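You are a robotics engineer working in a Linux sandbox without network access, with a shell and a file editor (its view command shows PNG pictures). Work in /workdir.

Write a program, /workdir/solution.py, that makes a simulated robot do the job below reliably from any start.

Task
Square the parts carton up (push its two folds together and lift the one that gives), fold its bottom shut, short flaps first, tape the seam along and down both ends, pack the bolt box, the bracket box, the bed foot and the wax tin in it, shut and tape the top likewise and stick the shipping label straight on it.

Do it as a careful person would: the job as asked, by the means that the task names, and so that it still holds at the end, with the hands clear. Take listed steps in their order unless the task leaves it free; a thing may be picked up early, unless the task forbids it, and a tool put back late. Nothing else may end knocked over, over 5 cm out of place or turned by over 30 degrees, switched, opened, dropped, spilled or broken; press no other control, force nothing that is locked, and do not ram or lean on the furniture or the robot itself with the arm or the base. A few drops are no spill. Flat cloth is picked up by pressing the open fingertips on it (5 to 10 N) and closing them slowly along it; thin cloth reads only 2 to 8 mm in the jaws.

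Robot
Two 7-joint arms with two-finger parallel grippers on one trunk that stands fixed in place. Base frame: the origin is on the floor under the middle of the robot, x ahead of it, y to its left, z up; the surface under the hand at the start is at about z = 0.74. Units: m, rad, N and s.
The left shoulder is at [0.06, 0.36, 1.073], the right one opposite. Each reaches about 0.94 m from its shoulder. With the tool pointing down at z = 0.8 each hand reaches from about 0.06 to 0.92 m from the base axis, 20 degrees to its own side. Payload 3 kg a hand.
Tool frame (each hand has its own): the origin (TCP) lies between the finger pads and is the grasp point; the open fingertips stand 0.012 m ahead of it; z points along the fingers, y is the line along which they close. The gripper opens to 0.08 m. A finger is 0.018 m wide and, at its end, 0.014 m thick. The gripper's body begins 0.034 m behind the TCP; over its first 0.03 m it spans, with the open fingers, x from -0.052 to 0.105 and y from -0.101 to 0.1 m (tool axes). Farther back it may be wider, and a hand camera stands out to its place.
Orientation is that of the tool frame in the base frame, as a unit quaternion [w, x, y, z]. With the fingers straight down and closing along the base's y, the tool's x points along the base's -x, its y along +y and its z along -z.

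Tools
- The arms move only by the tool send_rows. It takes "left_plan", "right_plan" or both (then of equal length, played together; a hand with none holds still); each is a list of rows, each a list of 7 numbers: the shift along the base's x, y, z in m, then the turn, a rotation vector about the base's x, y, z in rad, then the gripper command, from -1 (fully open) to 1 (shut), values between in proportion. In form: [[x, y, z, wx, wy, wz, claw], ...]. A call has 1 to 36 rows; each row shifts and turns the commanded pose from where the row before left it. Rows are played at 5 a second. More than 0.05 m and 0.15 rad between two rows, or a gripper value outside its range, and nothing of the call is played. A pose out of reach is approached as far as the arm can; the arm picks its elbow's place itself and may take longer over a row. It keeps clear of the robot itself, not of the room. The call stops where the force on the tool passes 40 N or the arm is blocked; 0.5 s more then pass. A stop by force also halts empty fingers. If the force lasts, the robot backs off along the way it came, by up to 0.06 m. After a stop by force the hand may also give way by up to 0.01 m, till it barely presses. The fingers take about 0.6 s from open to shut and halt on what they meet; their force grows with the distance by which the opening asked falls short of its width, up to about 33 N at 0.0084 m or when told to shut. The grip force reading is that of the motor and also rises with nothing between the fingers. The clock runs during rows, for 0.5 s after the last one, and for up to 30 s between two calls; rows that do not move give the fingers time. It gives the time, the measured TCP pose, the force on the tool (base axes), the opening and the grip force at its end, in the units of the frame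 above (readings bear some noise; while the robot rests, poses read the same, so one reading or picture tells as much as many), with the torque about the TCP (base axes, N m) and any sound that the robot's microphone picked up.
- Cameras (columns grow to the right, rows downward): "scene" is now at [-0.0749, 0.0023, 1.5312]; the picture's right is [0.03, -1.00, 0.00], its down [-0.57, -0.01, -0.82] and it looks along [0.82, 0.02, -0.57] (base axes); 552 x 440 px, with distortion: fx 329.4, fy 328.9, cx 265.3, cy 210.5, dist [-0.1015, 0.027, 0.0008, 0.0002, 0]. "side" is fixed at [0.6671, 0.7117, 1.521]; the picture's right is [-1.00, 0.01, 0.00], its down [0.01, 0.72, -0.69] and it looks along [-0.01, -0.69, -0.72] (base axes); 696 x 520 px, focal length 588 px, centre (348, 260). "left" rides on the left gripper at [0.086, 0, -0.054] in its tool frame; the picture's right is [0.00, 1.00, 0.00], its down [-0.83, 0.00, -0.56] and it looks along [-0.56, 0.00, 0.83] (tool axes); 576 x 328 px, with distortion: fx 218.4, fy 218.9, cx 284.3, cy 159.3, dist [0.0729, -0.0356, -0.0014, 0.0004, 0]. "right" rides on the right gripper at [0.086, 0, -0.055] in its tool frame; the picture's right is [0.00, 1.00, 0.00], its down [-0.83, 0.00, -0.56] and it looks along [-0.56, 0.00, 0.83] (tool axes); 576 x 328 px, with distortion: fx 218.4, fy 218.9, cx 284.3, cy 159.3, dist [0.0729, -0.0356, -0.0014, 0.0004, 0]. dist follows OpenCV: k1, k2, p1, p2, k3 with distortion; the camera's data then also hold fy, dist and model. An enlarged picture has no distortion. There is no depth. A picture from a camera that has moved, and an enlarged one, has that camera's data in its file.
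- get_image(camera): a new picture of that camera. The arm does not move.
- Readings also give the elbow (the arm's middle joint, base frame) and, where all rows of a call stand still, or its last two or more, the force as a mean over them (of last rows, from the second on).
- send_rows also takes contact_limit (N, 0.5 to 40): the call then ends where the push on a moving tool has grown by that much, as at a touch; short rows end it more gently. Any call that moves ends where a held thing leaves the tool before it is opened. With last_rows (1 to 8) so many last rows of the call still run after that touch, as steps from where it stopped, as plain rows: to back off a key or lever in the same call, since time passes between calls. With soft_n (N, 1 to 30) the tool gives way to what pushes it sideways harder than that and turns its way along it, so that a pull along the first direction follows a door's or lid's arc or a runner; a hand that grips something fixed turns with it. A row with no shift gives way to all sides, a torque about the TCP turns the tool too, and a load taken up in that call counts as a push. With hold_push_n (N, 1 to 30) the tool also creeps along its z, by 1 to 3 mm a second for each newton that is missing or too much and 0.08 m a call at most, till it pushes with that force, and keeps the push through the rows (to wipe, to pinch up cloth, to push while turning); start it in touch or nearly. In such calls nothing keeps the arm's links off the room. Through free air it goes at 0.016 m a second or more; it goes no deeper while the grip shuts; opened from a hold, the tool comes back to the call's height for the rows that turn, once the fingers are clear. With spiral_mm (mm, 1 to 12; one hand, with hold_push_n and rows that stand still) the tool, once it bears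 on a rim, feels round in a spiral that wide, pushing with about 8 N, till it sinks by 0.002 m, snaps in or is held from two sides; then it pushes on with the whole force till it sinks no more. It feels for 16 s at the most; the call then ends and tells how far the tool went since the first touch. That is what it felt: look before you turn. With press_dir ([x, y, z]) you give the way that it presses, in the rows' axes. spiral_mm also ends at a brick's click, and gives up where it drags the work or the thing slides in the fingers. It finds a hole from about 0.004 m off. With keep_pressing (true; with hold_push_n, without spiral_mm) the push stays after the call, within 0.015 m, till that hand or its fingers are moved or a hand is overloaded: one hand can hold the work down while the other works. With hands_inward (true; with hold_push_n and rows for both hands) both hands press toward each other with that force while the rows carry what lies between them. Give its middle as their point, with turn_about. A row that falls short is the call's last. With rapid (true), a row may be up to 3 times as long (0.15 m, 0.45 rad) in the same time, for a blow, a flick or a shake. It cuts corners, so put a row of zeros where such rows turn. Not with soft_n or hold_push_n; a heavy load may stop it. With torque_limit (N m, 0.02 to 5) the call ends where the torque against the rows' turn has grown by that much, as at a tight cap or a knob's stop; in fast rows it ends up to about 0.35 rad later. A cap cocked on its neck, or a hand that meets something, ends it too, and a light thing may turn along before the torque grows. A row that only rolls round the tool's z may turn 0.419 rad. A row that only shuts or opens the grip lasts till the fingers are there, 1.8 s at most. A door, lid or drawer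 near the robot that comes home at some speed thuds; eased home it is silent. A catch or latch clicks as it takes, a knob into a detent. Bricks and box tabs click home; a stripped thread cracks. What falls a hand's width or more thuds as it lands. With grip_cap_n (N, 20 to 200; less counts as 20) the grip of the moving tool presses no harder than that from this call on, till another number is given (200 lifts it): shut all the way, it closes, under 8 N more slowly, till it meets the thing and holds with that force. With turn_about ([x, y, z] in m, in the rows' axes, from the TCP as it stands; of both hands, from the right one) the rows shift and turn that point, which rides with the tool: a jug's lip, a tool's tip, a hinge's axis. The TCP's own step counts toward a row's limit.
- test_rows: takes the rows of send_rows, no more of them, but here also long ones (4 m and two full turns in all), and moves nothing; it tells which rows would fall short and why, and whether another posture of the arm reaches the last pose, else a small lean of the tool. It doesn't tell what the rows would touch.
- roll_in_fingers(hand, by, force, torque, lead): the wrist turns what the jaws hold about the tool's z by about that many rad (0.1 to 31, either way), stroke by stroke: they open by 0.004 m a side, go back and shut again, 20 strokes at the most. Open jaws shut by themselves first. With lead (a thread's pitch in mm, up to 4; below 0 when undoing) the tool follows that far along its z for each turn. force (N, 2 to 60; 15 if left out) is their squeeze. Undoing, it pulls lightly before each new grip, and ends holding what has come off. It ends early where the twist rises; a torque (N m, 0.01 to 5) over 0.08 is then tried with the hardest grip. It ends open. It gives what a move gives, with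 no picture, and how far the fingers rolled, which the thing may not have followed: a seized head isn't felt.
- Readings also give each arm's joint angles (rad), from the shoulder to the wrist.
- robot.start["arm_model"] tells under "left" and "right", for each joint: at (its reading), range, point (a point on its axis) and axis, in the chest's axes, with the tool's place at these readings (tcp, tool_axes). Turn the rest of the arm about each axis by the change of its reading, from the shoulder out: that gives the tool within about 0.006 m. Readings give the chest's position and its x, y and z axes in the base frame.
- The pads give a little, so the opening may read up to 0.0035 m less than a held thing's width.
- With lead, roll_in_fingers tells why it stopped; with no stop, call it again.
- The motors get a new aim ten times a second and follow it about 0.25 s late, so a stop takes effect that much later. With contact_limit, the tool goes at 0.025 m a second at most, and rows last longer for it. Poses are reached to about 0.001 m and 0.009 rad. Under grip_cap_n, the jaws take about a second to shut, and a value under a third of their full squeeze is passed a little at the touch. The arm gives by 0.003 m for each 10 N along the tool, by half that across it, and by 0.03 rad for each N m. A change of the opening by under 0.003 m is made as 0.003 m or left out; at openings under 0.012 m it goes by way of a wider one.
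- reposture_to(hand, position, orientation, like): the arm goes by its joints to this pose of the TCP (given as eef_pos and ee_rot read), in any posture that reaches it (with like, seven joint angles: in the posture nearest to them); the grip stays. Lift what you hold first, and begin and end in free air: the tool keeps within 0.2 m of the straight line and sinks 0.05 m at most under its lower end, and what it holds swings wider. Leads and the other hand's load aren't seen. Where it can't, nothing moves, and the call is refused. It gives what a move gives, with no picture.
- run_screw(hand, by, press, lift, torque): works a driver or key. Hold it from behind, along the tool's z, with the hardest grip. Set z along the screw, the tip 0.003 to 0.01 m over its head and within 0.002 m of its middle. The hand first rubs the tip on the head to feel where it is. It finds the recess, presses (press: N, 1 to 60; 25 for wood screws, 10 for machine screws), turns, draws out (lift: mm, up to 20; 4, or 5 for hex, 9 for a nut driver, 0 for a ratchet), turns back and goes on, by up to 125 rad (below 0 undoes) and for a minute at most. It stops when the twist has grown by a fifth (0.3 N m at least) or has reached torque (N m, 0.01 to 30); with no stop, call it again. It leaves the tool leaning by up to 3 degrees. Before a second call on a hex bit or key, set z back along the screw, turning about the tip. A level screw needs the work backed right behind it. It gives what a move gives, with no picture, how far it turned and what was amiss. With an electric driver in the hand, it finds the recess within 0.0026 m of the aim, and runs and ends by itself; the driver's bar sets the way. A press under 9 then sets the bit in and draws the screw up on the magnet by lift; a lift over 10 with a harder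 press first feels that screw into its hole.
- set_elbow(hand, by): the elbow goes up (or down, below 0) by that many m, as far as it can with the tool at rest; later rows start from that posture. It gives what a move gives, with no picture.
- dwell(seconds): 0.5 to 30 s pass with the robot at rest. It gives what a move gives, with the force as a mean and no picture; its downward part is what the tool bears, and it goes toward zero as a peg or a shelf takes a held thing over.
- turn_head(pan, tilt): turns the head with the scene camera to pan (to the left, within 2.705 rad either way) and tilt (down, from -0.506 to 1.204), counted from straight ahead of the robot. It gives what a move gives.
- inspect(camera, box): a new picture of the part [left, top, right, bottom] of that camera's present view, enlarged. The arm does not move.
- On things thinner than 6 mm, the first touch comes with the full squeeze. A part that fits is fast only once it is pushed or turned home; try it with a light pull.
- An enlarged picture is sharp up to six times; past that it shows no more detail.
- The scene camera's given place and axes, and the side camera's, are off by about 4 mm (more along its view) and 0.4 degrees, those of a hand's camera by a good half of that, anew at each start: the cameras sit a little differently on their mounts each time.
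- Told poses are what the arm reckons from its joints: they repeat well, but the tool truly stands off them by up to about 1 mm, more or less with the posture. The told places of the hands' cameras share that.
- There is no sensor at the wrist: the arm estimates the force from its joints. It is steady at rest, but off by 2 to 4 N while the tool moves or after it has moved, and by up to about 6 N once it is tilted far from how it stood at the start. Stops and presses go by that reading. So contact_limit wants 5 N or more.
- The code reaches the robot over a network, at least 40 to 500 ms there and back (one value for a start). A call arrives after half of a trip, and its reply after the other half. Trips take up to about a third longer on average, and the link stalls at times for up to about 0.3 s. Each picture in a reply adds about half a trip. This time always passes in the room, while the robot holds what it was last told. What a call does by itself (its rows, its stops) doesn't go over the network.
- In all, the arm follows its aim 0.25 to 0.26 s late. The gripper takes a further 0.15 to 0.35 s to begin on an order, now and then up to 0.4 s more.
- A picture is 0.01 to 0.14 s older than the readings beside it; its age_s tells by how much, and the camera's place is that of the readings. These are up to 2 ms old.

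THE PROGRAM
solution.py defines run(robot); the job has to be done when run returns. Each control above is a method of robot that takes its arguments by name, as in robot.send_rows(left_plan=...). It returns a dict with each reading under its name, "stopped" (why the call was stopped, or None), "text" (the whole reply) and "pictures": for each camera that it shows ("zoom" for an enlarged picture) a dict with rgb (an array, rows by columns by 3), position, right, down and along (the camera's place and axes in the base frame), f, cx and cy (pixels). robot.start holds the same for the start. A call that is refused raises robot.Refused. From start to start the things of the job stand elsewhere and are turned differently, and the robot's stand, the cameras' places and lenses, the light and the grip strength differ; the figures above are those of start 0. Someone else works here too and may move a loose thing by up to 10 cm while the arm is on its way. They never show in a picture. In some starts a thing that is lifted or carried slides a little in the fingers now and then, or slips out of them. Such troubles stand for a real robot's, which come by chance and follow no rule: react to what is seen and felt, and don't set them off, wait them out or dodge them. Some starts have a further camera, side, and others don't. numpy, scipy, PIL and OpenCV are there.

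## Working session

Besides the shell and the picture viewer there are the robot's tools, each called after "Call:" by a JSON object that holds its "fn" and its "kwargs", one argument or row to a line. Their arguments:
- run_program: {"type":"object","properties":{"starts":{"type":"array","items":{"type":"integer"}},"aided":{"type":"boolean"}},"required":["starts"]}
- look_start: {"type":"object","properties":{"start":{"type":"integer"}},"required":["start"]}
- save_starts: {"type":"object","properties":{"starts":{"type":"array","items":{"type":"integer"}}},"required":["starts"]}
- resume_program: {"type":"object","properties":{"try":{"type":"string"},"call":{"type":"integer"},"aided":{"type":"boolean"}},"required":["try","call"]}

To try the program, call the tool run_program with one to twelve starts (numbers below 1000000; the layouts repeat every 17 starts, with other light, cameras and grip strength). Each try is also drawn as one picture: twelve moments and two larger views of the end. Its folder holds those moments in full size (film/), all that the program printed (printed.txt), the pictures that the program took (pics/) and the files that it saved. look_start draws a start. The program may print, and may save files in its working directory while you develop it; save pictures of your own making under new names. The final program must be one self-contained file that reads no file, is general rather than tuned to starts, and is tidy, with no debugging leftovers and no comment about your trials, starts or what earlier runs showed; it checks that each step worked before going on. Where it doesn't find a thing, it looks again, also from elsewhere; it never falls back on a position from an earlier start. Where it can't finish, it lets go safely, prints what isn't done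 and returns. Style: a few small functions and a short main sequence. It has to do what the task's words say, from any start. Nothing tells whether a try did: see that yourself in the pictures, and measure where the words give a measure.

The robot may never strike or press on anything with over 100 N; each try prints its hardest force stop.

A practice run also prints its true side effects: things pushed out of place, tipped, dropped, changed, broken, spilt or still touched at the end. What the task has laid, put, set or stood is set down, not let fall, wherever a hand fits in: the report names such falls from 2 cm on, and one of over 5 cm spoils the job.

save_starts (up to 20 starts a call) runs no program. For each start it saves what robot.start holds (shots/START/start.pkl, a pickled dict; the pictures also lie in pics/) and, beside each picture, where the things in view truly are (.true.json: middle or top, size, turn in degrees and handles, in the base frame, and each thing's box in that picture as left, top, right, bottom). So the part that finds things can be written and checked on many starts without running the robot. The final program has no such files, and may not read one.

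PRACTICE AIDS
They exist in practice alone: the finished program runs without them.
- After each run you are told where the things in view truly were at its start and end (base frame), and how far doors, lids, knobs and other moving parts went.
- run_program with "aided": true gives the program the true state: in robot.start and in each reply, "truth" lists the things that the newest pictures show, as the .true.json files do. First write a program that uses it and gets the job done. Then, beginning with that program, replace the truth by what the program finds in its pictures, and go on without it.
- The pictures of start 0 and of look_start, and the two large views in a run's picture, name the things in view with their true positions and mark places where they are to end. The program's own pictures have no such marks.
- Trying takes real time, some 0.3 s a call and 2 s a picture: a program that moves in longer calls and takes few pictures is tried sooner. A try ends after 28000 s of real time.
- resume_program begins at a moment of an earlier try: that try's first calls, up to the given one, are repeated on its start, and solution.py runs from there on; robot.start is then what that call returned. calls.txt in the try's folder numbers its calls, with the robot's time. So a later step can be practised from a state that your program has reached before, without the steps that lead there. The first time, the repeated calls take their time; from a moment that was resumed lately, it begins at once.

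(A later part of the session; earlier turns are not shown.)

View /tmp/m.png

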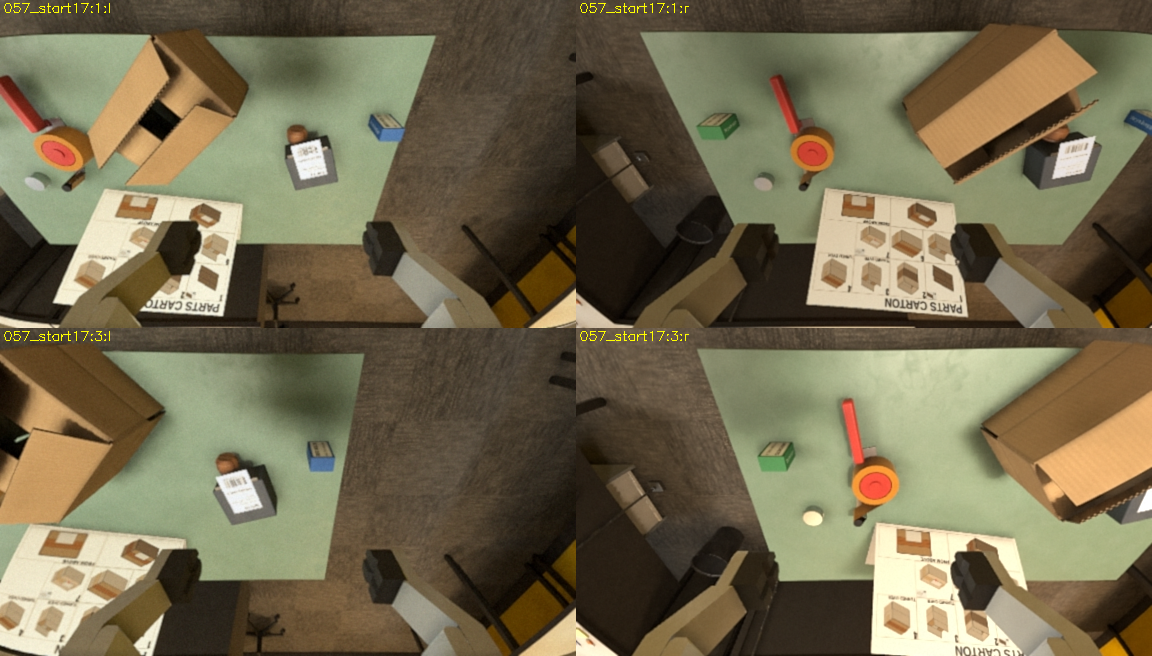

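```bash
cd /workdir/dev; wc -l src/*.py; cat mk; cat t0.py; cat src/10_core.py
```

```text
  285 src/10_core.py
   83 src/15_things.py
  228 src/20_vision.py
  189 src/30_carton.py
  151 src/40_tape.py
  158 src/50_pack.py
   74 src/55_fallen.py
   54 src/60_label.py
  282 src/70_job.py
  162 src/90_dev.py
 1666 total
#!/bin/bash
cd /workdir/dev; cat src/[1-8]*.py src/90_dev.py "$@" > ../solution.py; python3 -m py_compile ../solution.py

"""Squares up, tapes, packs, shuts and labels the parts carton.

Lengths are in metres and angles in degrees. Places on a thing are given
"along" and "across" it, heights in the base frame.
"""
from collections import namedtuple
from contextlib import suppress
from dataclasses import dataclass, replace
from functools import partial
from itertools import product
from operator import itemgetter

import cv2
import numpy as np
from scipy.spatial.transform import Rotation

SIDE = {"left": 1, "right": -1}
BOTH = tuple(SIDE)
TABLE = 0.74
OPEN, SHUT = 0.08, 0.0
TIP = (0, 0, 0.012)                      # the fingertips, in the tool frame
X, Y, Z = np.eye(3)

CARD = 0.0035
HALF_L, HALF_W = 0.1118, 0.0768          # the carton's middle to the middle of its walls
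WALL, FLAP = 0.101, 0.077
FLAT_L, FLAT_W = 0.185, 0.127            # half sizes of the flat carton
UPSIDE_DOWN = TABLE + WALL + FLAP        # height of the upper creases, standing on open flaps
UPRIGHT = TABLE + WALL + CARD            # the same, standing on the shut bottom
SPREAD = -65                             # how far the long flaps stay spread for packing
CREASE_TIME = 2.0                        # seconds for which a crease is held bent


class Snag(Exception):
    """A move did not go as planned; the step may be tried again."""


class Failed(Exception):
    """The job cannot be carried on."""


# ---------------------------------------------------------------- geometry

Pose = namedtuple("Pose", "p R gap", defaults=[None])


def sin(angle):
    return np.sin(np.radians(angle))


def cos(angle):
    return np.cos(np.radians(angle))


def wrap(angle, period=360):
    return (angle + period / 2) % period - period / 2


def spin(axis, angle):
    return Rotation.from_rotvec(axis * np.radians(angle)).as_matrix()


def tool(yaw=0, pitch=0, roll=0):
    """The fingers' orientation: down at zero, closing along y, the camera toward the robot."""
    return spin(Z, yaw) @ spin(Y, pitch) @ spin(X, roll) @ np.diag([-1.0, 1, -1])


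def at(point, R, local=TIP, gap=None):
    """The pose that brings the tool's own point `local` to `point`."""
    return Pose(np.asarray(point, float) - R @ local, R, gap)


def shifted(pose, shift, gap=None):
    return Pose(pose.p + shift, pose.R, pose.gap if gap is None else gap)


@dataclass
class Place:
    """Where a thing stands on the table."""
    x: float
    y: float
    yaw: float = 0.0

    def point(self, along=0.0, across=0.0, z=TABLE):
        return np.array([self.x, self.y, z]) + spin(Z, self.yaw) @ [along, across, 0]

    def toward(self, goal, share):
        return Place(*(a + (b - a) * share for a, b in
                       ((self.x, goal.x), (self.y, goal.y), (self.yaw, goal.yaw))))

    def near(self, other, distance, angle=360, period=180):
        return (np.hypot(self.x - other.x, self.y - other.y) < distance
                and abs(wrap(self.yaw - other.yaw, period)) < angle)

    def facing(self, yaw):
        """The same place for a thing whose ends are alike, its yaw within 90 of `yaw`."""
        return replace(self, yaw=yaw + wrap(self.yaw - yaw, 180))


def carried(pose, start, goal):
    """The pose that goes along with a thing that is moved from `start` to `goal`."""
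    turn = spin(Z, goal.yaw - start.yaw)
    return Pose(goal.point() + turn @ (pose.p - start.point()), turn @ pose.R, pose.gap)


@dataclass
class Lying(Place):
    """The carton on its side. Its short walls lie flat at 0 and stand square at 90."""
    opening: float = 0.0

    def flat(self):
        """Where its middle would be if it fell flat."""
        return Place(*self.point(-HALF_W * (1 - cos(self.opening)))[:2], self.yaw)


@dataclass
class Carton(Place):
    """The standing carton. Its upper flaps stand up at 0 and lie shut at 90."""
    rim: float = UPRIGHT
    long_flaps: float = 0.0
    short_flaps: float = 0.0
    skew: float = 0.0


SPOT = Place(0.66, 0.04, -45)            # where, and at which heading, the carton is worked on


# ---------------------------------------------------------------- the arms

SHOULDER = {hand: np.array([0.06, side * 0.36, 1.073]) for hand, side in SIDE.items()}
HOME = {hand: Pose(np.array([0.58, SPOT.y + side * 0.22, 1.21]), tool(), OPEN)
        for hand, side in SIDE.items()}
HOME_JOINTS = {"left": [0.09, -0.1, 0.1, 1.83, 0, 1.41, 0.18],
               "right": [0.16, -0.04, 0.17, 1.76, 0, 1.42, 0.33]}


def wrist_yaw(hand, R):
    """The tool's yaw, counted within the range through which that wrist can turn."""
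    _, _, z, w = Rotation.from_matrix(R @ tool()).as_quat()
    middle = -65 * SIDE[hand]
    return middle + wrap(np.degrees(2 * np.arctan2(z, w)) - middle)


def wrist(hand, pose):
    """Where the wrist's centre comes to lie."""
    joint = pose.p - 0.207 * pose.R[:, 2]
    toward = pose.R[:, :2] @ pose.R[:, :2].T @ (SHOULDER[hand] - joint)
    return joint + 0.088 * toward / np.linalg.norm(toward)


def reach_left(hand, pose):
    return 0.715 - np.linalg.norm(wrist(hand, pose) - SHOULDER[hand])


def claw(gap):
    return float(1 - 2 * gap / OPEN)


class Rig:
    """The two arms, moved through absolute poses."""

    def __init__(self, robot):
        self.robot = robot
        self.state = robot.start
        self.aim = {hand: self.pose(hand)._replace(gap=OPEN) for hand in SIDE}

    def pose(self, hand):
        w, x, y, z = self.state[hand + "_ee_rot"]
        return Pose(np.array(self.state[hand + "_eef_pos"]),
                    Rotation.from_quat([x, y, z, w]).as_matrix())

    def gap(self, hand):
        return self.state[hand + "_finger_gap"]

    def settle(self, hands):
        """Takes the measured poses as the commanded ones."""
        for hand in hands:
            self.aim[hand] = self.pose(hand)._replace(gap=self.aim[hand].gap)

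    def move(self, speed=0.048, turn=0.14, rows=1, **paths):
        """Takes the named hands through their poses together, at `speed` m and `turn` rad a row."""
        paths = {hand: [path] if isinstance(path, Pose) else path for hand, path in paths.items()}
        plans = {hand: [] for hand in paths}
        for k in range(max(map(len, paths.values()))):
            steps = {}
            for hand, path in paths.items():
                last, goal = self.aim[hand], path[min(k, len(path) - 1)]
                steps[hand] = np.r_[goal.p - last.p, Rotation.from_matrix(goal.R @ last.R.T).as_rotvec()]
                self.aim[hand] = goal._replace(gap=last.gap if goal.gap is None else goal.gap)
            count = int(np.ceil(max(max(np.linalg.norm(s[:3]) / speed, np.linalg.norm(s[3:]) / turn, rows)
                                    for s in steps.values()) - 1e-6))
            for hand, step in steps.items():
                plans[hand] += [[*(step / count).tolist(), claw(self.aim[hand].gap)]] * count
        for k in range(0, max(map(len, plans.values())), 36):
            self.state = self.robot.send_rows(**{hand + "_plan": plan[k:k + 36] for hand, plan in plans.items()})
            if self.state["stopped"]:
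                self.settle(paths)
                raise Snag(self.state["stopped"])
        if any(np.linalg.norm(self.pose(hand).p - self.aim[hand].p) > 0.025 for hand in paths):
            self.settle(paths)
            raise Snag("a hand fell short of its aim")

    def both(self, path, **pace):
        """Moves both hands through path(side), the side being 1 for the left and -1 for the right."""
        self.move(left=path(1), right=path(-1), **pace)

    def grip(self, hand, gap):
        self.move(rows=4, **{hand: self.aim[hand]._replace(gap=gap)})

    def wait(self, seconds):
        self.state = self.robot.dwell(seconds=seconds)

    def travel(self, clear=1.0, **goals):
        """Goes up to the height `clear`, over, turning the way that the wrist allows, and down."""
        paths = {}
        for hand, goal in goals.items():
            start = self.aim[hand]
            yaws = wrist_yaw(hand, start.R), wrist_yaw(hand, goal.R)
            upright = spin(Z, -yaws[0]) @ start.R
            lean = Rotation.from_matrix(spin(Z, -yaws[1]) @ goal.R @ upright.T).as_rotvec()
            ends = [np.r_[p[:2], max(p[2], clear)] for p in (start.p, goal.p)]
            over = [Pose(ends[0] + (ends[1] - ends[0]) * share,
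                         spin(Z, np.interp(share, (0, 1), yaws))
                         @ Rotation.from_rotvec(lean * share).as_matrix() @ upright,
                         goal.gap if share else None) for share in np.linspace(0, 1, 5)]
            paths[hand] = [shifted(pose, min(reach_left(hand, pose) - spare, 0) * X)
                           for pose, spare in zip(over, (0.025, 0.045, 0.045, 0.045, 0.025))] + [goal]
        self.move(**paths)

    def reposture(self, hand, pose, joints):
        x, y, z, w = Rotation.from_matrix(pose.R).as_quat().tolist()
        self.state = self.robot.reposture_to(hand=hand, position=pose.p.tolist(),
                                             orientation=[w, x, y, z], like=list(joints))
        self.settle([hand])

    def lower_elbow(self, hand, height):
        excess = self.state[hand + "_elbow"][2] - height
        if excess > 0.01:
            self.state = self.robot.set_elbow(hand=hand, by=-float(excess))

    def home(self, hands=BOTH):
        """Brings empty hands to where their cameras overlook the table, the arms unwound."""
        try:
            self.travel(**{hand: HOME[hand] for hand in hands})
        except Snag:
            if self.state["stopped"]:
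                raise
        for hand in hands:
            wound = np.abs(np.subtract(self.state[hand + "_joint angles"], HOME_JOINTS[hand])).max() > 0.7
            if wound or np.linalg.norm(self.pose(hand).p - HOME[hand].p) > 0.02:
                self.reposture(hand, HOME[hand], HOME_JOINTS[hand])

    def holds(self, hand):
        return self.aim[hand].gap == SHUT and self.gap(hand) > 0.002

    def set_down(self, hands, lowest=TABLE, force=6):
        """Lowers the hands till what they hold touches something, but no deeper than to `lowest`."""
        step = float(lowest - min(self.aim[hand].p[2] for hand in hands)) / 12
        self.state = self.robot.send_rows(contact_limit=force, **{
            hand + "_plan": [[0, 0, step, 0, 0, 0, claw(self.aim[hand].gap)]] * 12 for hand in hands})
        self.settle(hands)

    def back_off(self, hands=BOTH):
        """Sets down what the hands hold, lets go and lifts them clear."""
        for hand in hands:
            with suppress(Snag, self.robot.Refused):
                if self.holds(hand):
                    self.set_down([hand])
                self.grip(hand, min(self.gap(hand) + 0.02, OPEN))
                back = shifted(self.aim[hand], -0.015 * self.aim[hand].R[:, 2])
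                self.move(speed=0.02, **{hand: [back, shifted(back, 0.08 * Z)]})

    def pictures(self, cameras):
        return [self.robot.get_image(camera=camera)["pictures"][camera] for camera in cameras]

    def press(self, hand, pose, give, direction=-Z):
        """Takes the hand on from `pose` till the arm gives by `give`; returns how far it went on."""
        depth = give
        for _ in range(8):
            self.move(speed=0.008, **{hand: shifted(pose, depth * direction)})
            missing = give - (self.aim[hand].p - self.pose(hand).p) @ direction
            if abs(missing) < 0.2 * give or depth > 0.024:
                break
            depth += missing
        return depth
```

```bash
cd /workdir/dev; cat src/15_things.py src/20_vision.py
```

```text
# ---------------------------------------------------------------- the things of the job

Part = namedtuple("Part", "length width height along across round base", defaults=[0, 0, False, 0])
# A thing takes up its `parts`. It is known by its `coats`, (colours, corners) pairs of which the later cover the earlier.
Thing = namedtuple("Thing", "name parts coats headings", defaults=[[0]])


def corners(part, margin=0.0):
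    """A part's corners, in the frame of its thing and with heights over the table."""
    outline = [(cos(a), sin(a)) for a in range(0, 360, 20)] if part.round else product((-1, 1), repeat=2)
    return np.array([(part.along + u * (part.length / 2 + margin), part.across + v * (part.width / 2 + margin), z)
                     for u, v in outline for z in (part.base, part.height)])


def box_around(points):
    low, high = points.min(axis=0), points.max(axis=0)
    return Part(*(high - low)[:2], high[2], *(low + high)[:2] / 2, base=low[2])


def face(length, width, height, along=0, across=0, round=False):
    return corners(Part(length, width, height, along, across, round, base=height))


def small_box(name, colour, length, width, height):
    body, sticker = Part(length, width, height), face(length - 0.008, width - 0.009, height)
    return Thing(name, [body], [([colour], corners(body)), (["white", "brown", "grey"], sticker)], range(0, 180, 30))


BOLT_BOX = small_box("bolt box", "blue", 0.085, 0.048, 0.032)
BRACKET_BOX = small_box("bracket box", "green", 0.075, 0.052, 0.034)
BED_FOOT = Thing("bed foot", [Part(0.052, 0.052, 0.036, round=True)],
                 [(["brown"], corners(Part(0.049, 0.049, 0.035, round=True)))])
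WAX_TIN = Thing("wax tin", [Part(0.053, 0.053, 0.025, round=True)], [(["red"], face(0.048, 0.048, 0.025, round=True))])
ITEMS = BOLT_BOX, BRACKET_BOX, BED_FOOT, WAX_TIN

FEEDER = Thing("shipping label", [Part(0.12, 0.118, 0.075, 0, 0.03), Part(0.07, 0.105, 0.075)],
               [(["grey", "blue"], face(0.1, 0.09, 0.075, 0, 0.025)), (["white"], face(0.068, 0.105, 0.075))],
               range(-150, -29, 30))
STUCK_LABEL = Thing("label on the carton", [], [(["white"], face(0.105, 0.068, UPRIGHT + CARD - TABLE))], range(0, 180, 30))

ROLL = Part(0.106, 0.106, 0.056, 0.035, 0.009, True, base=0.008)
HANDLE = Part(0.13, 0.022, 0.045, -0.088, -0.018, base=0.013)
HEAD = Part(0.026, 0.026, 0.056, 0.142, -0.0505, True, base=0.008)
GUN_COATS = {"roll": (["orange"], corners(ROLL)),
             "hub": (["red"], face(0.074, 0.074, 0.056, ROLL.along, ROLL.across, True)),
             "core": (["red"], face(0.074, 0.074, 0.008, ROLL.along, ROLL.across, True)),
             "head": (["brown"], np.vstack([corners(HEAD), corners(Part(0, 0, 0.056, 0.076, 0.04, base=0.008))])),
             "handle": (["red"], corners(HANDLE)),
             "plate": (["grey", "white", "table"],
                       np.array([(-0.039, 0.022, 0), (0.062, 0.022, 0), (0.14, -0.052, 0), (-0.039, -0.035, 0)]))}


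def tape_gun(turn, *showing):
    """The gun as it lies after this turn, known by the coats that then show."""
    lowest = min((solid @ turn[2]).min() for _, solid in GUN_COATS.values())
    coats = {name: (colours, solid @ turn.T - lowest * Z) for name, (colours, solid) in GUN_COATS.items()}
    return Thing("red tape gun", [box_around(coats[name][1]) for name in ("roll", "head", "handle")],
                 [coats[name] for name in showing], range(-180, 180, 15))


GUN = tape_gun(np.eye(3), "roll", "hub", "handle")
GUN_ON_BACK = tape_gun(spin(X, 180), "roll", "core", "head", "handle", "plate")
GUN_ON_ROLLER = tape_gun(spin(Y, -6.5) @ spin(X, 90), "roll", "head", "handle")
GUN_ON_TREAD = tape_gun(spin(Y, -21) @ spin(X, -90), "roll", "head", "handle")
FALLEN = {GUN.name: [GUN_ON_BACK, GUN_ON_ROLLER, GUN_ON_TREAD]}


def carton_solids(carton):
    """The carton as convex sets of corners."""
    if isinstance(carton, Lying):
        shear, height = 0.075 * cos(carton.opening), 0.15 * sin(carton.opening) + 2 * CARD
        return [np.array([(u * 0.111 + lean, v * FLAT_W, z) for u, v in product((-1, 1), repeat=2)
                          for lean, z in ((shear, 0), (-shear, height))])]
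    rim, length, width = carton.rim - TABLE, HALF_L + CARD / 2, HALF_W + CARD / 2
    solids = [corners(Part(2 * length, 2 * width, rim))]
    for side in 1, -1:
        solids.append([(u * HALF_L, side * (width - reach * sin(carton.long_flaps)), rim + reach * cos(carton.long_flaps))
                       for u, reach in product((-1, 1), (0, FLAP))])
        solids.append([(side * (length - reach * sin(carton.short_flaps)), v * (HALF_W - CARD),
                        rim - CARD + reach * cos(carton.short_flaps)) for v, reach in product((-1, 1), (0, FLAP))])
    return [np.array(solid) for solid in solids]


# ---------------------------------------------------------------- seeing

GRID_STEP = 0.005
GRID = np.stack(np.meshgrid(np.arange(0.45, 1.02, GRID_STEP), np.arange(-0.7, 0.7, GRID_STEP), [TABLE], indexing="ij"), -1)[:, :, 0]


def ramp(value, none, full):
    return np.clip((value - none) / (full - none), 0, 1)


def colour_shares(redder, bluer, lighter):
    """How much each pixel is of each colour, given the logarithms of how it differs from the table."""
    warm = ramp(redder, 0.12, 0.22)
    shares = {"red": ramp(redder, 0.42, 0.62) * ramp(bluer, -0.3, -0.2),
              "orange": warm * ramp(bluer, -0.36, -0.46),
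              "white": ramp(lighter, -0.05, 0.2) * ramp(bluer, 0.02, 0.1) * ramp(redder, 0.35, 0.25),
              "blue": ramp(bluer - redder, 0.1, 0.25),
              "green": ramp(redder, -0.05, -0.14) * ramp(bluer, 0.05, -0.05),
              "grey": ramp(redder, 0.04, 0.09) * ramp(redder, 0.26, 0.2) * ramp(bluer, -0.14, -0.06) * ramp(lighter, -0.1, -0.3)}
    shares["table"] = np.clip(1 - warm - sum(shares.values()), 0, 1)
    shares["brown"] = np.clip(warm - shares["red"] - shares["white"], 0, 1)
    return shares


class Picture:
    """A picture from a hand's camera, without its distortion and in logarithms of its colours."""

    def __init__(self, picture):
        self.position = np.array(picture["position"])
        lens = np.array([[picture["f"], 0, picture["cx"]], [0, picture["fy"], picture["cy"]], [0, 0, 1]])
        self.matrix = lens @ [picture["right"], picture["down"], picture["along"]]
        rgb = cv2.undistort(picture["rgb"], lens, np.array(picture["dist"], float))
        self.filled = rgb.max(axis=2) > 0
        self.channels = cv2.split(np.log(cv2.GaussianBlur(rgb.astype(np.float32), (0, 0), 0.6) + 8))

    def project(self, points):
        image = (points - self.position) @ self.matrix.T
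        return image[..., :2] / np.maximum(image[..., 2:], 0.01)

    def sample(self, image, points):
        return cv2.remap(image, self.project(points).astype(np.float32), None, cv2.INTER_LINEAR)

    def near_dark_lines(self):
        """1 on thin dark lines, falling to 0 at 40 pixels from them."""
        darker = cv2.morphologyEx(self.channels[0], cv2.MORPH_BLACKHAT, np.ones((13, 13)))
        lines = cv2.erode(np.uint8(darker > 0.5), np.ones((2, 2))) & self.filled
        return cv2.GaussianBlur(ramp(cv2.distanceTransform(1 - lines, cv2.DIST_L2, 5), 40, 0), (0, 0), 2)


class View(Picture):
    """A picture of the table, sorted into colours."""

    def __init__(self, picture):
        super().__init__(picture)
        red, green, blue = self.channels
        self.colour = np.dstack([red - green, blue - green, green])
        slope = np.hypot(*np.gradient(green))
        self.edges = cv2.GaussianBlur(ramp(slope, 0.01, 0.08), (0, 0), 1.5)

        rows, columns = np.indices(green.shape)
        rays = np.dstack([columns, rows, np.ones_like(rows)]) @ np.linalg.inv(self.matrix).T
        self.ground = (self.position + rays * (TABLE - self.position[2]) / np.minimum(rays[..., 2:], -1e-3))[..., :2]
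        fingers = (rows > picture["cy"] + 0.27 * picture["f"]) & (np.abs(columns - picture["cx"]) > 0.3 * picture["f"])
        usable = ~fingers & self.filled & (np.abs(self.ground - [0.85, 0]) < [0.45, 0.8]).all(axis=2)

        greenish = usable & (red - green < 0.04) & (blue - green < -0.08)
        if greenish.mean() < 0.02:
            raise Snag("the table is out of sight")
        self.colour -= np.median(self.colour[greenish], axis=0)
        self.shares = colour_shares(*cv2.split(self.colour))

        bare = usable & (self.shares["table"] > 0.9) & (self.colour[..., 2] > -0.6)
        self.outline = cv2.convexHull(cv2.findNonZero(cv2.erode(bare.astype(np.uint8), np.ones((7, 7)))))[:, 0]
        self.whole = np.ones_like(green)
        self.known = usable * cv2.fillConvexPoly(np.zeros_like(green), self.outline, 1)

    def paint(self, place, coats):
        """Fills the outline of each (corners, image) pair from its image; gives the patch and where it lies."""
        turn, origin, size = spin(Z, place.yaw).T, place.point(), self.known.shape[::-1]
        hulls = [cv2.convexHull((16 * self.project(origin + solid @ turn)).astype(np.int32))[:, 0] for solid, _ in coats]
        pixels = np.clip(np.vstack(hulls) // 16, 0, np.subtract(size, 2))
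        (left, top), (right, bottom) = pixels.min(axis=0), pixels.max(axis=0) + 2
        window = np.s_[top:bottom, left:right]
        patch = np.zeros_like(self.known[window])
        for hull, (_, image) in zip(hulls, coats):
            mask = cv2.fillConvexPoly(np.zeros(patch.shape, np.uint8), hull - 16 * np.int32([left, top]), 1, shift=4)
            cv2.copyTo(image[window], mask, patch)
        return patch, window

    def total(self, place, coats):
        return float(self.paint(place, coats)[0].sum())

    def along_edge(self, place, start, end):
        """The length, in pixels, over which an edge shows on this line."""
        points = place.point() + np.linspace(start, end, 25)[None] @ spin(Z, place.yaw).T
        return float(self.sample(self.edges, points)[0, 1:] @ np.linalg.norm(np.diff(self.project(points[0]), axis=0), axis=1))

    def evidence(self, colours, known):
        """For a thing of these colours: 1 where they show, -1 on the bare table, a little against on other things."""
        own = np.minimum(sum(self.shares[name] for name in colours), 1)
        return known * (1.3 * own - 0.7 * self.shares["table"] - 0.3)

    def likely_places(self, thing, known):
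        """The few places at which all of the thing's colours show, with bare table around them."""
        main = box_around(thing.coats[0][1])
        points, radius = GRID + main.height * Z, main.width / 2
        likely = np.minimum(disc_mean(self.sample(self.shares["table"], points), 3 * radius), 0.4)
        for colours, _ in thing.coats[:2]:
            likely *= disc_mean(self.sample(known * sum(self.shares[name] for name in colours), points), 1.2 * radius)
        peaks, least = [], 0.2 * likely.max()
        while len(peaks) < 3 and likely.max() > max(least, 1e-3):
            peaks.append(GRID.reshape(-1, 3)[likely.argmax()])
            likely[np.linalg.norm(GRID - peaks[-1], axis=2) < 3 * radius] = 0
        return [[Place(*Place(x, y, yaw).point(-main.along, -main.across)[:2], yaw) for yaw in thing.headings]
                for x, y, _ in peaks]

    def fit(self, thing, known, starts, expected):
        """The best place for the thing near these starts, and how well its `expected` pixels match: 1 at the most."""
        coats = [(solid, self.evidence(colours, known)) for colours, solid in thing.coats]
        score = partial(self.total, coats=coats)
        _, rough = max((climb(score, start, dict(x=0.008, y=0.008), 1) for start in starts), key=itemgetter(0))
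        top, best = climb(score, rough, dict(x=0.006, y=0.006, yaw=6 * (len(thing.headings) > 1)))
        return best, top / max(self.total(best, [(solid, expected) for solid, _ in coats]), 50)

    def search(self, thing, others):
        """Fits the thing wherever it may be, leaving out the `others`, which are (place, solids) pairs."""
        known = self.known.copy()
        for place, solids in others:
            patch, window = self.paint(place, [(solid, self.whole) for solid in solids])
            known[window] *= 1 - patch
        known = cv2.erode(known, np.ones((5, 5)))
        for starts in self.likely_places(thing, known):
            place, match = self.fit(thing, known, starts, self.whole)
            table, around = (self.total(place, [(corners(part, 0.015), image) for part in thing.parts]
                                        + [(corners(part), 0 * image) for part in thing.parts])
                             for image in (known * self.shares["table"], known))
            yield place, match * min(table / (0.7 * around + 30), 1) ** 2


def climb(score, start, steps, rounds=4):
    """Changes the fields named in `steps`, by ever smaller steps, while the score rises."""
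    best, top = start, score(start)
    for scale in 0.5 ** np.arange(rounds):
        before = -np.inf
        while top > before:
            before = top
            for (field, step), sign in product(steps.items(), (scale, -scale)):
                trial = replace(best, **{field: getattr(best, field) + sign * step})
                if (value := score(trial)) > top:
                    best, top = trial, value
    return top, best


def disc_mean(image, radius):
    reach = round(radius / GRID_STEP)
    disc = cv2.getStructuringElement(cv2.MORPH_ELLIPSE, (2 * reach + 1,) * 2).astype(np.float32)
    return cv2.filter2D(image, -1, disc / disc.sum(), borderType=cv2.BORDER_CONSTANT)


class Scene:
    """Finds things by fitting their silhouettes to the colours in some views."""

    def __init__(self, pictures):
        self.views = [View(picture) for picture in pictures]

    def inside_table(self, points):
        outline = cv2.convexHull(np.float32([view.ground[row, column] for view in self.views for column, row in view.outline]))
        return np.array([cv2.pointPolygonTest(outline, point[:2], True) for point in points])

    def carton(self, shapes):
        """The carton, in the one of these shapes that fits best; flaps that are not shut may stand at any angle."""
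        evidence = [view.evidence(["brown"], view.known) for view in self.views]

        def covered(carton, images=evidence):
            solids = carton_solids(carton)
            return sum(view.total(carton, [(solid, image) for solid in solids]) for view, image in zip(self.views, images))

        def score(carton):
            flaps = carton_solids(carton)[1:]
            return covered(carton) + 4 * sum(view.along_edge(carton, *flap[1::2]) for flap in flaps for view in self.views)

        brown = sum(view.sample(image, GRID) for view, image in zip(self.views, evidence))
        x, y, _ = GRID.reshape(-1, 3)[disc_mean(brown, 0.12).argmax()]
        fits = []
        for shape in shapes:
            _, centred = climb(covered, replace(shape, x=x, y=y), dict(x=0.02, y=0.02), 1)
            _, rough = max((climb(covered, replace(centred, yaw=yaw), dict(x=0.016, y=0.016, yaw=8), 3)
                            for yaw in range(0, 180, 30)), key=itemgetter(0))
            bends = (dict(opening=8) if isinstance(shape, Lying) else
                     dict(long_flaps=16, short_flaps=16) if shape.long_flaps < 90 else {})
            fits.append(climb(score, rough, dict(x=0.006, y=0.006, yaw=3, **bends)))
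        _, best = max(fits, key=itemgetter(0))
        if covered(best) > 0.6 * covered(best, [view.known for view in self.views]) > 2000:
            return best.facing(90 if isinstance(best, Lying) else SPOT.yaw)

    def thing(self, ways, others):
        """In which of these ways a thing lies, and where, as the nearer camera sees it."""
        fits = [(match - 0.5 * abs(place.y - view.position[1]), thing, place) for thing in ways
                for view in self.views for place, match in view.search(thing, others) if match > 0.35]
        return max(fits, key=itemgetter(0))[1:] if fits else None

    def thing_near(self, thing, place):
        place, match = max((view.fit(thing, view.known, [place], 0.8 * view.known + 0.2) for view in self.views), key=itemgetter(1))
        return place if match > 0.35 else None

    def yellowing(self, carton, along, down=0.0):
        """How much yellower than the card on both sides the seam is there, or the end wall `down` from it."""
        points = np.array([[carton.point(along, across + offset, carton.rim + CARD - down) for offset in (-0.008, 0, 0.008)]
                           for across in (-0.055, 0, 0.055)])
        view = min(self.views, key=lambda view: np.linalg.norm(view.position - points[1, 1]))
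        left, middle, right = np.median(view.sample(view.colour, points)[..., 1], axis=1)
        return min(left, right) - middle

    def tape_along(self, carton):
        """The share of the seam that is taped."""
        return np.mean([self.yellowing(carton, along) > 0.12 for along in np.linspace(-0.09, 0.09, 10)])

    def tape_down_ends(self, carton):
        return all(self.yellowing(carton, side * (HALF_L + CARD / 2), down) > 0.12
                   for side, down in product((1, -1), (0.025, 0.04)))

    def contents(self, carton):
        """The colours, in each view, of the part of the carton in which the items are stacked."""
        points = np.array([[carton.point(along, across, TABLE + 0.04) for along in np.linspace(-0.03, 0.03, 13)]
                           for across in np.linspace(-0.07, 0.07, 29)])
        return np.array([view.sample(view.colour, points) for view in self.views])
```

```bash
cd /workdir/dev; cat src/30_carton.py src/40_tape.py
```

```text
# ---------------------------------------------------------------- squaring and turning the carton

def on_flat(flat, side, height, gap=SHUT):
    return at(flat.point(side * 0.13, 0.03, TABLE + height), tool(0, -10), gap=gap)


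def slide_flat(rig, flat, goal):
    """Drags the flat carton to `goal` under a fingertip of each hand."""
    rig.both(lambda side: [on_flat(flat, side, 0.03), on_flat(flat, side, 0.0055)], speed=0.012)
    rig.both(lambda side: [on_flat(flat.toward(goal, share), side, 0.0055) for share in (0.33, 0.67, 1)], speed=0.02)
    rig.both(lambda side: on_flat(goal, side, 0.05))


def rising_fold(flat, angle, inward=0.0, up=0.0):
    """A point just under the right fold, when the short walls have risen to `angle`."""
    return flat.point(-FLAT_L + 0.15 * (1 - cos(angle)) + inward, 0,
                      TABLE + 0.002 + 0.15 * max(sin(angle) - 0.04, 0) + up)


def break_open(rig, flat):
    """Pushes the folds together and lifts the right one till the flat carton has given."""
    def finger(side, angle, squeeze, up=0.0):
        point = rising_fold(flat, angle, squeeze, up) if side < 0 else flat.point(FLAT_L - squeeze, 0, TABLE + 0.002 + up)
        return at(point, tool(flat.yaw - 90), (0, -side * 0.014, 0.012), SHUT)

    rig.travel(**{hand: finger(side, 0, -0.014, 0.025) for hand, side in SIDE.items()})
    rig.both(lambda side: [finger(side, *step) for step in
                           ((0, -0.014), (0, 0.008), (5, 0.008), (5, 0.015), (9, 0.015), (15, 0.011), (22, 0.006), (30, 0.003))],
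             speed=0.005)
    if (rig.pose("left").p - rig.aim["left"].p)[1] > 0.006:
        rig.both(lambda side: [finger(side, 0, 0.005), finger(side, 0, -0.01)], speed=0.008)
        raise Snag("the folds did not give")
    rig.both(lambda side: [finger(side, *step) for step in
                           ((34, 0.002), (20, -0.002), (8, -0.004), (8, -0.02), (8, -0.02, 0.06))], speed=0.015)


def square_up(rig, flat):
    """Lifts the right fold against the left hand and bends the creases past square."""
    def backstop(outward, height=0.002):
        return at(flat.point(FLAT_L + outward, 0, TABLE + height), tool(flat.yaw - 180),
                  (-0.009, 0, 0.012), gap=0.05)

    def hook(angle, inward=0.0, up=0.0, lean=13):
        """The outer finger at the rising fold, the inner one over the panel that it carries."""
        return at(rising_fold(flat, angle, inward, up), tool(flat.yaw - 90, 0, lean), (0, -0.04, 0.012), OPEN)

    rig.travel(0.86, left=backstop(0.014, 0.03), right=hook(6, -0.014, 0.03))
    rig.move(left=backstop(0.014), right=hook(6, -0.014), speed=0.006)
    squeeze = {6: 0.007, 14: 0.006, 22: 0.005, 30: 0.003}
    rig.move(left=[backstop(-s) for s in squeeze.values()],
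             right=[hook(angle, s) for angle, s in squeeze.items()], speed=0.007)
    angles = range(40, 91, 10)
    # From half way on, the rising wall leans on the left hand's body, which makes room.
    rig.move(left=[backstop(max(-0.002, 0.043 - 0.054 * cos(a) / sin(a))) for a in angles],
             right=[hook(a) for a in angles], speed=0.014)
    rig.move(right=hook(90, 0, 0.003, lean=1), speed=0.004)
    rig.move(left=[backstop(0.06, 0.03), backstop(0.16, 0.25)])
    rig.move(right=[hook(a, 0, 0.004, lean=0) for a in range(100, 141, 10)], speed=0.014)
    rig.wait(CREASE_TIME)
    rig.move(right=[hook(a, 0, 0.017, lean=0) for a in range(140, 99, -10)] + [hook(90, 0, 0.06, lean=0)], speed=0.02)


def stand_up(rig, tube, spot):
    """Takes the lying tube by its upper flap and stands it on its far end."""
    def held(share, lift, back=0.0, gap=None):
        place, roll = tube.toward(spot.facing(90), share), 90 * share
        middle = place.point(z=TABLE + (WALL / 2 + FLAP) * sin(roll) + 0.0785 * cos(roll) + lift)
        grasp = [-0.112 - back, -HALF_W * cos(tube.opening), HALF_W]
        return Pose(middle + spin(Z, place.yaw - 90) @ spin(Y, roll) @ grasp,
                    tool(place.yaw - 180, 0, 90 - roll), gap)

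    rig.reposture("left", held(0, 0.06, 0.08), [0.99, 0.4, -0.13, 2.48, -2.25, 1.36, 1.4])
    rig.move(left=[held(0, 0, 0.05, 0.052), held(0, 0)], speed=0.025)
    pinch_card(rig)
    rig.move(left=[held(share, 0.045) for share in (0, 0.25, 0.5, 0.75, 1)], speed=0.025, turn=0.11)
    rig.move(left=held(1, 0), speed=0.012)
    rig.grip("left", 0.05)
    rig.move(left=held(1, 0, 0.06))


def pinch_card(rig):
    rig.grip("left", SHUT)
    if not 0.5 * CARD < rig.gap("left") < 2 * CARD:
        raise Snag("missed the flap")


def shift_by_flap(rig, carton, spot):
    """Brings the open carton to the work spot by its left long flap."""
    def held(share, lift=0.0, back=0.0, gap=None):
        place, reach = carton.toward(spot, share), FLAP - 0.016 + back
        return Pose(place.point(0, HALF_W - reach * sin(carton.long_flaps), carton.rim + reach * cos(carton.long_flaps) + lift),
                    tool(place.yaw, 0, np.clip(carton.long_flaps, -20, 20)), gap)

    rig.travel(1.06, left=held(0, back=0.05, gap=0.06))
    rig.move(left=held(0), speed=0.02)
    pinch_card(rig)
    rig.move(left=[held(share, 0.005) for share in (0, 0.25, 0.5, 0.75, 1)] + [held(1)], speed=0.03)
    rig.grip("left", 0.05)
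    rig.move(left=held(1, back=0.05))


def turn_over(rig, carton, spot):
    """Clamps the carton between both hands and turns it end over end onto its taped bottom."""
    def clamp(side, z, share=0.0, angle=0, off=-0.004):
        place = carton.toward(Place(0.665, spot.y, 0), share)
        frame = spin(Z, place.yaw) @ spin(Y, angle)
        lean = (50 if angle < 90 else 25) * cos(angle)
        reach = HALF_W + CARD / 2 + 0.012 * cos(lean) + 0.009 * abs(sin(lean)) + off
        return Pose(place.point(z=z + 0.012 * abs(sin(lean))) + frame @ [-0.04, side * reach, 0],
                    frame @ tool(-90 * side, lean - 90), OPEN)

    grasp = UPSIDE_DOWN - 0.058
    rest = UPRIGHT + UPSIDE_DOWN - WALL - grasp
    rig.travel(0.96, **{hand: clamp(side, grasp + 0.03, off=0.016) for hand, side in SIDE.items()})
    rig.both(lambda side: [clamp(side, grasp, off=0.012), clamp(side, grasp)], speed=0.008)
    try:
        rig.both(lambda side: [clamp(side, grasp + 0.02, share) for share in (0, 0.25, 0.5, 0.75, 1)]
                 + [clamp(side, 0.925, 1, angle) for angle in range(0, 151, 15)]
                 + [clamp(side, 0.89, 1, 165), clamp(side, rest + 0.025, 1, 180)], speed=0.025, turn=0.11)
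    except Snag:
        rig.set_down(BOTH)
        raise
    rig.both(lambda side: [clamp(side, rest, 1, 180), clamp(side, rest, 1, 180, 0.015)], speed=0.008)
    rig.both(lambda side: clamp(side, rest + 0.1, 1, 180, 0.06))


# ---------------------------------------------------------------- the flaps

def on_short_flap(carton, side, inward, height):
    """The inner fingertip, `inward` of the short flap's crease and `height` over it."""
    lean = max(np.interp(inward, (-0.09, -0.03, 0.02), (16, 11, 0)), np.interp(height, (0.02, 0.055), (0, 6)))
    return at(carton.point(-side * (HALF_L - inward), 0, carton.rim - CARD + height),
              tool(carton.yaw + 90 - 15 * side, -lean), (0, -side * 0.047, 0.012), OPEN)


def on_long_flap(carton, side, inward, height):
    """Both fingertips, `inward` of the long flap's crease and `height` over it."""
    lean = np.interp(inward, (-0.09, -0.02), (0, 22))
    return at(carton.point(0, side * (HALF_W - inward), carton.rim + height),
              tool(carton.yaw - 90 * side, -lean), gap=OPEN)


def bend_flaps(rig, finger, carton, path, way_out):
    """Takes both hands, mirrored, through (inward, height) points and lets the creases set."""
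    rig.travel(**{hand: finger(carton, side, *path[0]) for hand, side in SIDE.items()})
    rig.both(lambda side: [finger(carton, side, *point) for point in path[1:]], speed=0.016)
    rig.wait(CREASE_TIME)
    rig.both(lambda side: [finger(carton, side, *point) for point in way_out], speed=0.025)


def behind_flap(angle):
    """Points that take a fingertip down outside a flap at `angle`, and raise a spread flap."""
    outside, top = FLAP * sin(min(angle, 0)) - 0.03, FLAP * cos(min(angle, 0))
    return ([(outside, top + 0.03), (outside, top - 0.032)]
            + [(0.06 * sin(a) - 0.009, 0.06 * cos(a) - 0.004) for a in range(-45, 0, 15) if a > angle])


def fold_short_flaps(rig, carton):
    """Bends the short flaps well past level, so that they stay down."""
    bend_flaps(rig, on_short_flap, carton,
               behind_flap(carton.short_flaps)
               + [(-0.009, 0.06), (0.021, 0.053), (0.04, 0.029), (0.045, 0.002), (0.049, -0.017),
                  (0.037, -0.033), (0.027, -0.038), (0.02, -0.038)],
               [(0.037, -0.036), (0.042, 0.03)])


def fold_long_flaps(rig, carton):
    """Bends the long flaps down to level; they spring back half way."""
    bend_flaps(rig, on_long_flap, carton,
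               behind_flap(carton.long_flaps)
               + [(-0.008, 0.063), (0.014, 0.061), (0.028, 0.052), (0.038, 0.039), (0.042, 0.026),
                  (0.042, 0.014), (0.04, 0.002)],
               [(0.036, 0.03), (0.02, 0.08)])


def spread_long_flaps(rig, carton):
    bend_flaps(rig, on_long_flap, carton,
               [(0.03, 0.11), (0.03, 0.055)]
               + [(0.055 * sin(a) + 0.008 * cos(a), 0.055 * cos(a) + 0.004) for a in range(0, -121, -20)],
               [(-0.045, 0.05), (-0.045, 0.09)])


def spread_short_flaps(rig, carton):
    bend_flaps(rig, on_short_flap, carton,
               [(0.025, 0.11), (0.025, 0.055)]
               + [(0.055 * sin(a) + 0.008 * cos(a), 0.055 * cos(a)) for a in range(0, -76, -15)],
               [(-0.03, 0.05), (-0.02, 0.09)])


# ---------------------------------------------------------------- the tape gun

ROLLER = 0.012                           # its radius


@dataclass
class Hold:
    """How the gun sits in the right hand: its shifts, and how far its head has sagged."""
    along: float = 0.0
    across: float = 0.0
    up: float = 0.0
    sag: float = 0.0


def on_gun(gun, hold=Hold(), up=0.0, back=0.0, gap=None):
    """The right hand on the handle of the lying gun."""
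    return at(gun.point(-0.036 - hold.along, -0.018, TABLE + 0.029 + up),
              tool(gun.yaw + 180, 23 + hold.sag), (0, 0, back), gap)


def roller_at(carton, hold, along, z, tilt, across=0.0):
    """The right hand with the gun's roller there and its handle tilted toward the robot."""
    frame = spin(Z, carton.yaw) @ spin(Y, -tilt)
    return Pose(carton.point(along, across, z) + frame @ [0.0325, 0, 0.178 + hold.along],
                frame @ tool(90, hold.sag - 67))


GUN_READY = roller_at(Place(0.76, -0.24, -25), Hold(), 0, 0.8, 15)
ELBOW_OUT = {"left": [-0.85, 0.6, 1.4, 2.0, -0.7, 0.95, 0.0],
             "right": [-1.0, 1.1, 1.3, 1.9, -1.4, 0.85, -2.4]}


def see_hold(rig, start, **steps):
    """Measures the hold by the dark ring around the gun's hub, which lies right under the hand's camera."""
    rig.wait(1.0)
    picture, hand = Picture(*rig.pictures(["right"])), rig.pose("right")
    lines, angles = picture.near_dark_lines(), np.arange(95, 266, 5)
    ring = np.c_[ROLL.along + 0.0375 * cos(angles), ROLL.across + 0.0375 * sin(angles), TABLE + 0.056 + 0 * angles]

    def score(hold):
        grasp = on_gun(Place(0, 0), hold)
        points = hand.p + (ring + [0, hold.across, hold.up] - grasp.p) @ grasp.R @ hand.R.T
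        return picture.sample(lines, points[None]).mean()

    match, hold = climb(score, start, steps, 6)
    if match < 0.85:
        raise Snag("the gun sits badly in the fingers")
    return hold


def reach_gun(rig, gun):
    rig.reposture("right", on_gun(gun, up=0.2), ELBOW_OUT["right"])
    rig.move(right=on_gun(gun, back=0.07, gap=OPEN))


def grip_handle(rig):
    rig.grip("right", SHUT)
    if not 0.016 < rig.gap("right") < 0.028:
        raise Snag("missed the gun's handle")


def grip_gun(rig, gun):
    rig.move(right=[on_gun(gun, back=0.05), on_gun(gun)], speed=0.015)
    grip_handle(rig)
    return see_hold(rig, Hold(), along=0.003, across=0.003, up=0.003)


def swing_up(gun, hold):
    """Poses that raise the handle of the lifted gun while its head stays low over the table."""
    flat = on_gun(gun, hold, up=0.045)
    turn = Rotation.from_matrix(GUN_READY.R @ flat.R.T).as_rotvec()
    return [Pose(flat.p + (GUN_READY.p - flat.p) * [share, share, sin(90 * share)],
                 Rotation.from_rotvec(turn * share).as_matrix() @ flat.R) for share in np.linspace(0, 1, 7)]


def lift_gun(rig, gun, hold):
    rig.move(right=swing_up(gun, hold), speed=0.02, turn=0.1)
    return see_hold(rig, hold, along=0.003, sag=2)


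def on_both_flaps(carton, height, across=0.0):
    return at(carton.point(-0.075, across, carton.rim + height), tool(carton.yaw, -12), gap=OPEN)


def hold_shut(rig, carton):
    rig.reposture("left", on_both_flaps(carton, 0.15), ELBOW_OUT["left"])
    rig.move(left=on_both_flaps(carton, 0.07))
    rig.move(left=on_both_flaps(carton, 0.008), speed=0.014)
    rig.press("left", on_both_flaps(carton, 0.006), 0.011)


def facing_end(carton, side):
    """A hand whose camera sees the end wall on its side."""
    return Pose(carton.point(-side * HALF_L, 0, carton.rim + 0.15) + [-0.02, side * 0.15, 0], tool(-90 * side), OPEN)


def lay_tape(rig, carton, hold):
    """Runs a strip up the far end, along the seam and down the near end, and cuts it.

    The left hand holds the flaps shut ahead of the roller, then steadies the carton from the side.
    The right elbow is kept out to the side, so that the wrist never has to bend backward.
    """
    def roller(along, height, tilt, across=0.0):
        return roller_at(carton, hold, along, carton.rim + height, tilt, across)

    def feel_end(side, guess, height, tilt):
        """Presses the roller on an end wall; returns where along the carton that wall lies."""
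        start = guess + side * (ROLLER + 0.004)
        depth = rig.press("right", roller(start, height, tilt), 0.004, -side * spin(Z, carton.yaw) @ X)
        return start - side * (depth + pressed)

    def on_edge(height, outward=0.0, lean=60):
        return at(carton.point(-0.06, HALF_W - 0.018 + outward, carton.rim + height),
                  tool(carton.yaw + 105, lean), (-0.009, 0, 0.012), gap=0.05)

    length, pressed, down, elbow = 2 * HALF_L + CARD, ROLLER - 0.007, -0.058, carton.rim + 0.2
    rig.lower_elbow("right", elbow)
    rig.move(right=roller(length / 2 + 0.04, down, -50), speed=0.02, turn=0.1)
    far = feel_end(1, length / 2, down, -50)
    rig.move(right=roller(far + pressed, -0.002, -50), speed=0.007)
    for step in (far + 0.006, 0.011, -34), (far + 0.001, 0.017, -19), (far - 0.006, 0.017, -3):
        rig.move(right=roller(*step), speed=0.007, turn=0.1)
        rig.lower_elbow("right", elbow)
    top = ROLLER - rig.press("right", roller(far - 0.006, ROLLER, -3), 0.0055)
    rig.move(right=roller(0.04, top, -3), speed=0.01)

    rig.move(left=[on_both_flaps(carton, 0.04), on_both_flaps(carton, 0.05, 0.13), on_edge(0.04, 0.05, 40), on_edge(0.02)])
    rig.lower_elbow("left", carton.rim + 0.25)
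    rig.press("left", on_edge(0.003), 0.011)
    near = far - length
    rig.move(right=roller(near + 0.004, top, -3), speed=0.012)
    rig.move(right=[roller(near - 0.012, ROLLER, -3), roller(near - 0.02, ROLLER, 15), roller(near - 0.02, -0.005, 70)],
             speed=0.007)
    wall = feel_end(-1, near, -0.005, 70) - pressed
    rig.move(right=roller(wall, down, 70), speed=0.007)
    rig.move(right=[roller(wall, down, 45), roller(wall - 0.002, down, 25)], turn=0.08)
    rig.move(right=roller(wall - 0.038, down, 20), speed=0.01)


def put_gun_back(rig, carton, rest, hold):
    """Brings the gun back over the carton and then low over the table."""
    over, beyond = (roller_at(carton, hold, along, carton.rim + 0.045, 15, across)
                    for along, across in ((0.03, -0.08), (0.12, -0.12)))
    rig.move(right=[shifted(rig.aim["right"], (over.p - rig.aim["right"].p) * Z), over], speed=0.03)
    rig.lower_elbow("right", carton.rim + 0.22)
    rig.move(right=[beyond, *swing_up(rest, hold)[::-1]], speed=0.03, turn=0.1)
    rig.move(right=on_gun(rest, hold), speed=0.008)
    rig.grip("right", 0.06)
    rig.move(right=[on_gun(rest, hold, back=0.07), on_gun(rest, up=0.2)], speed=0.03)
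```

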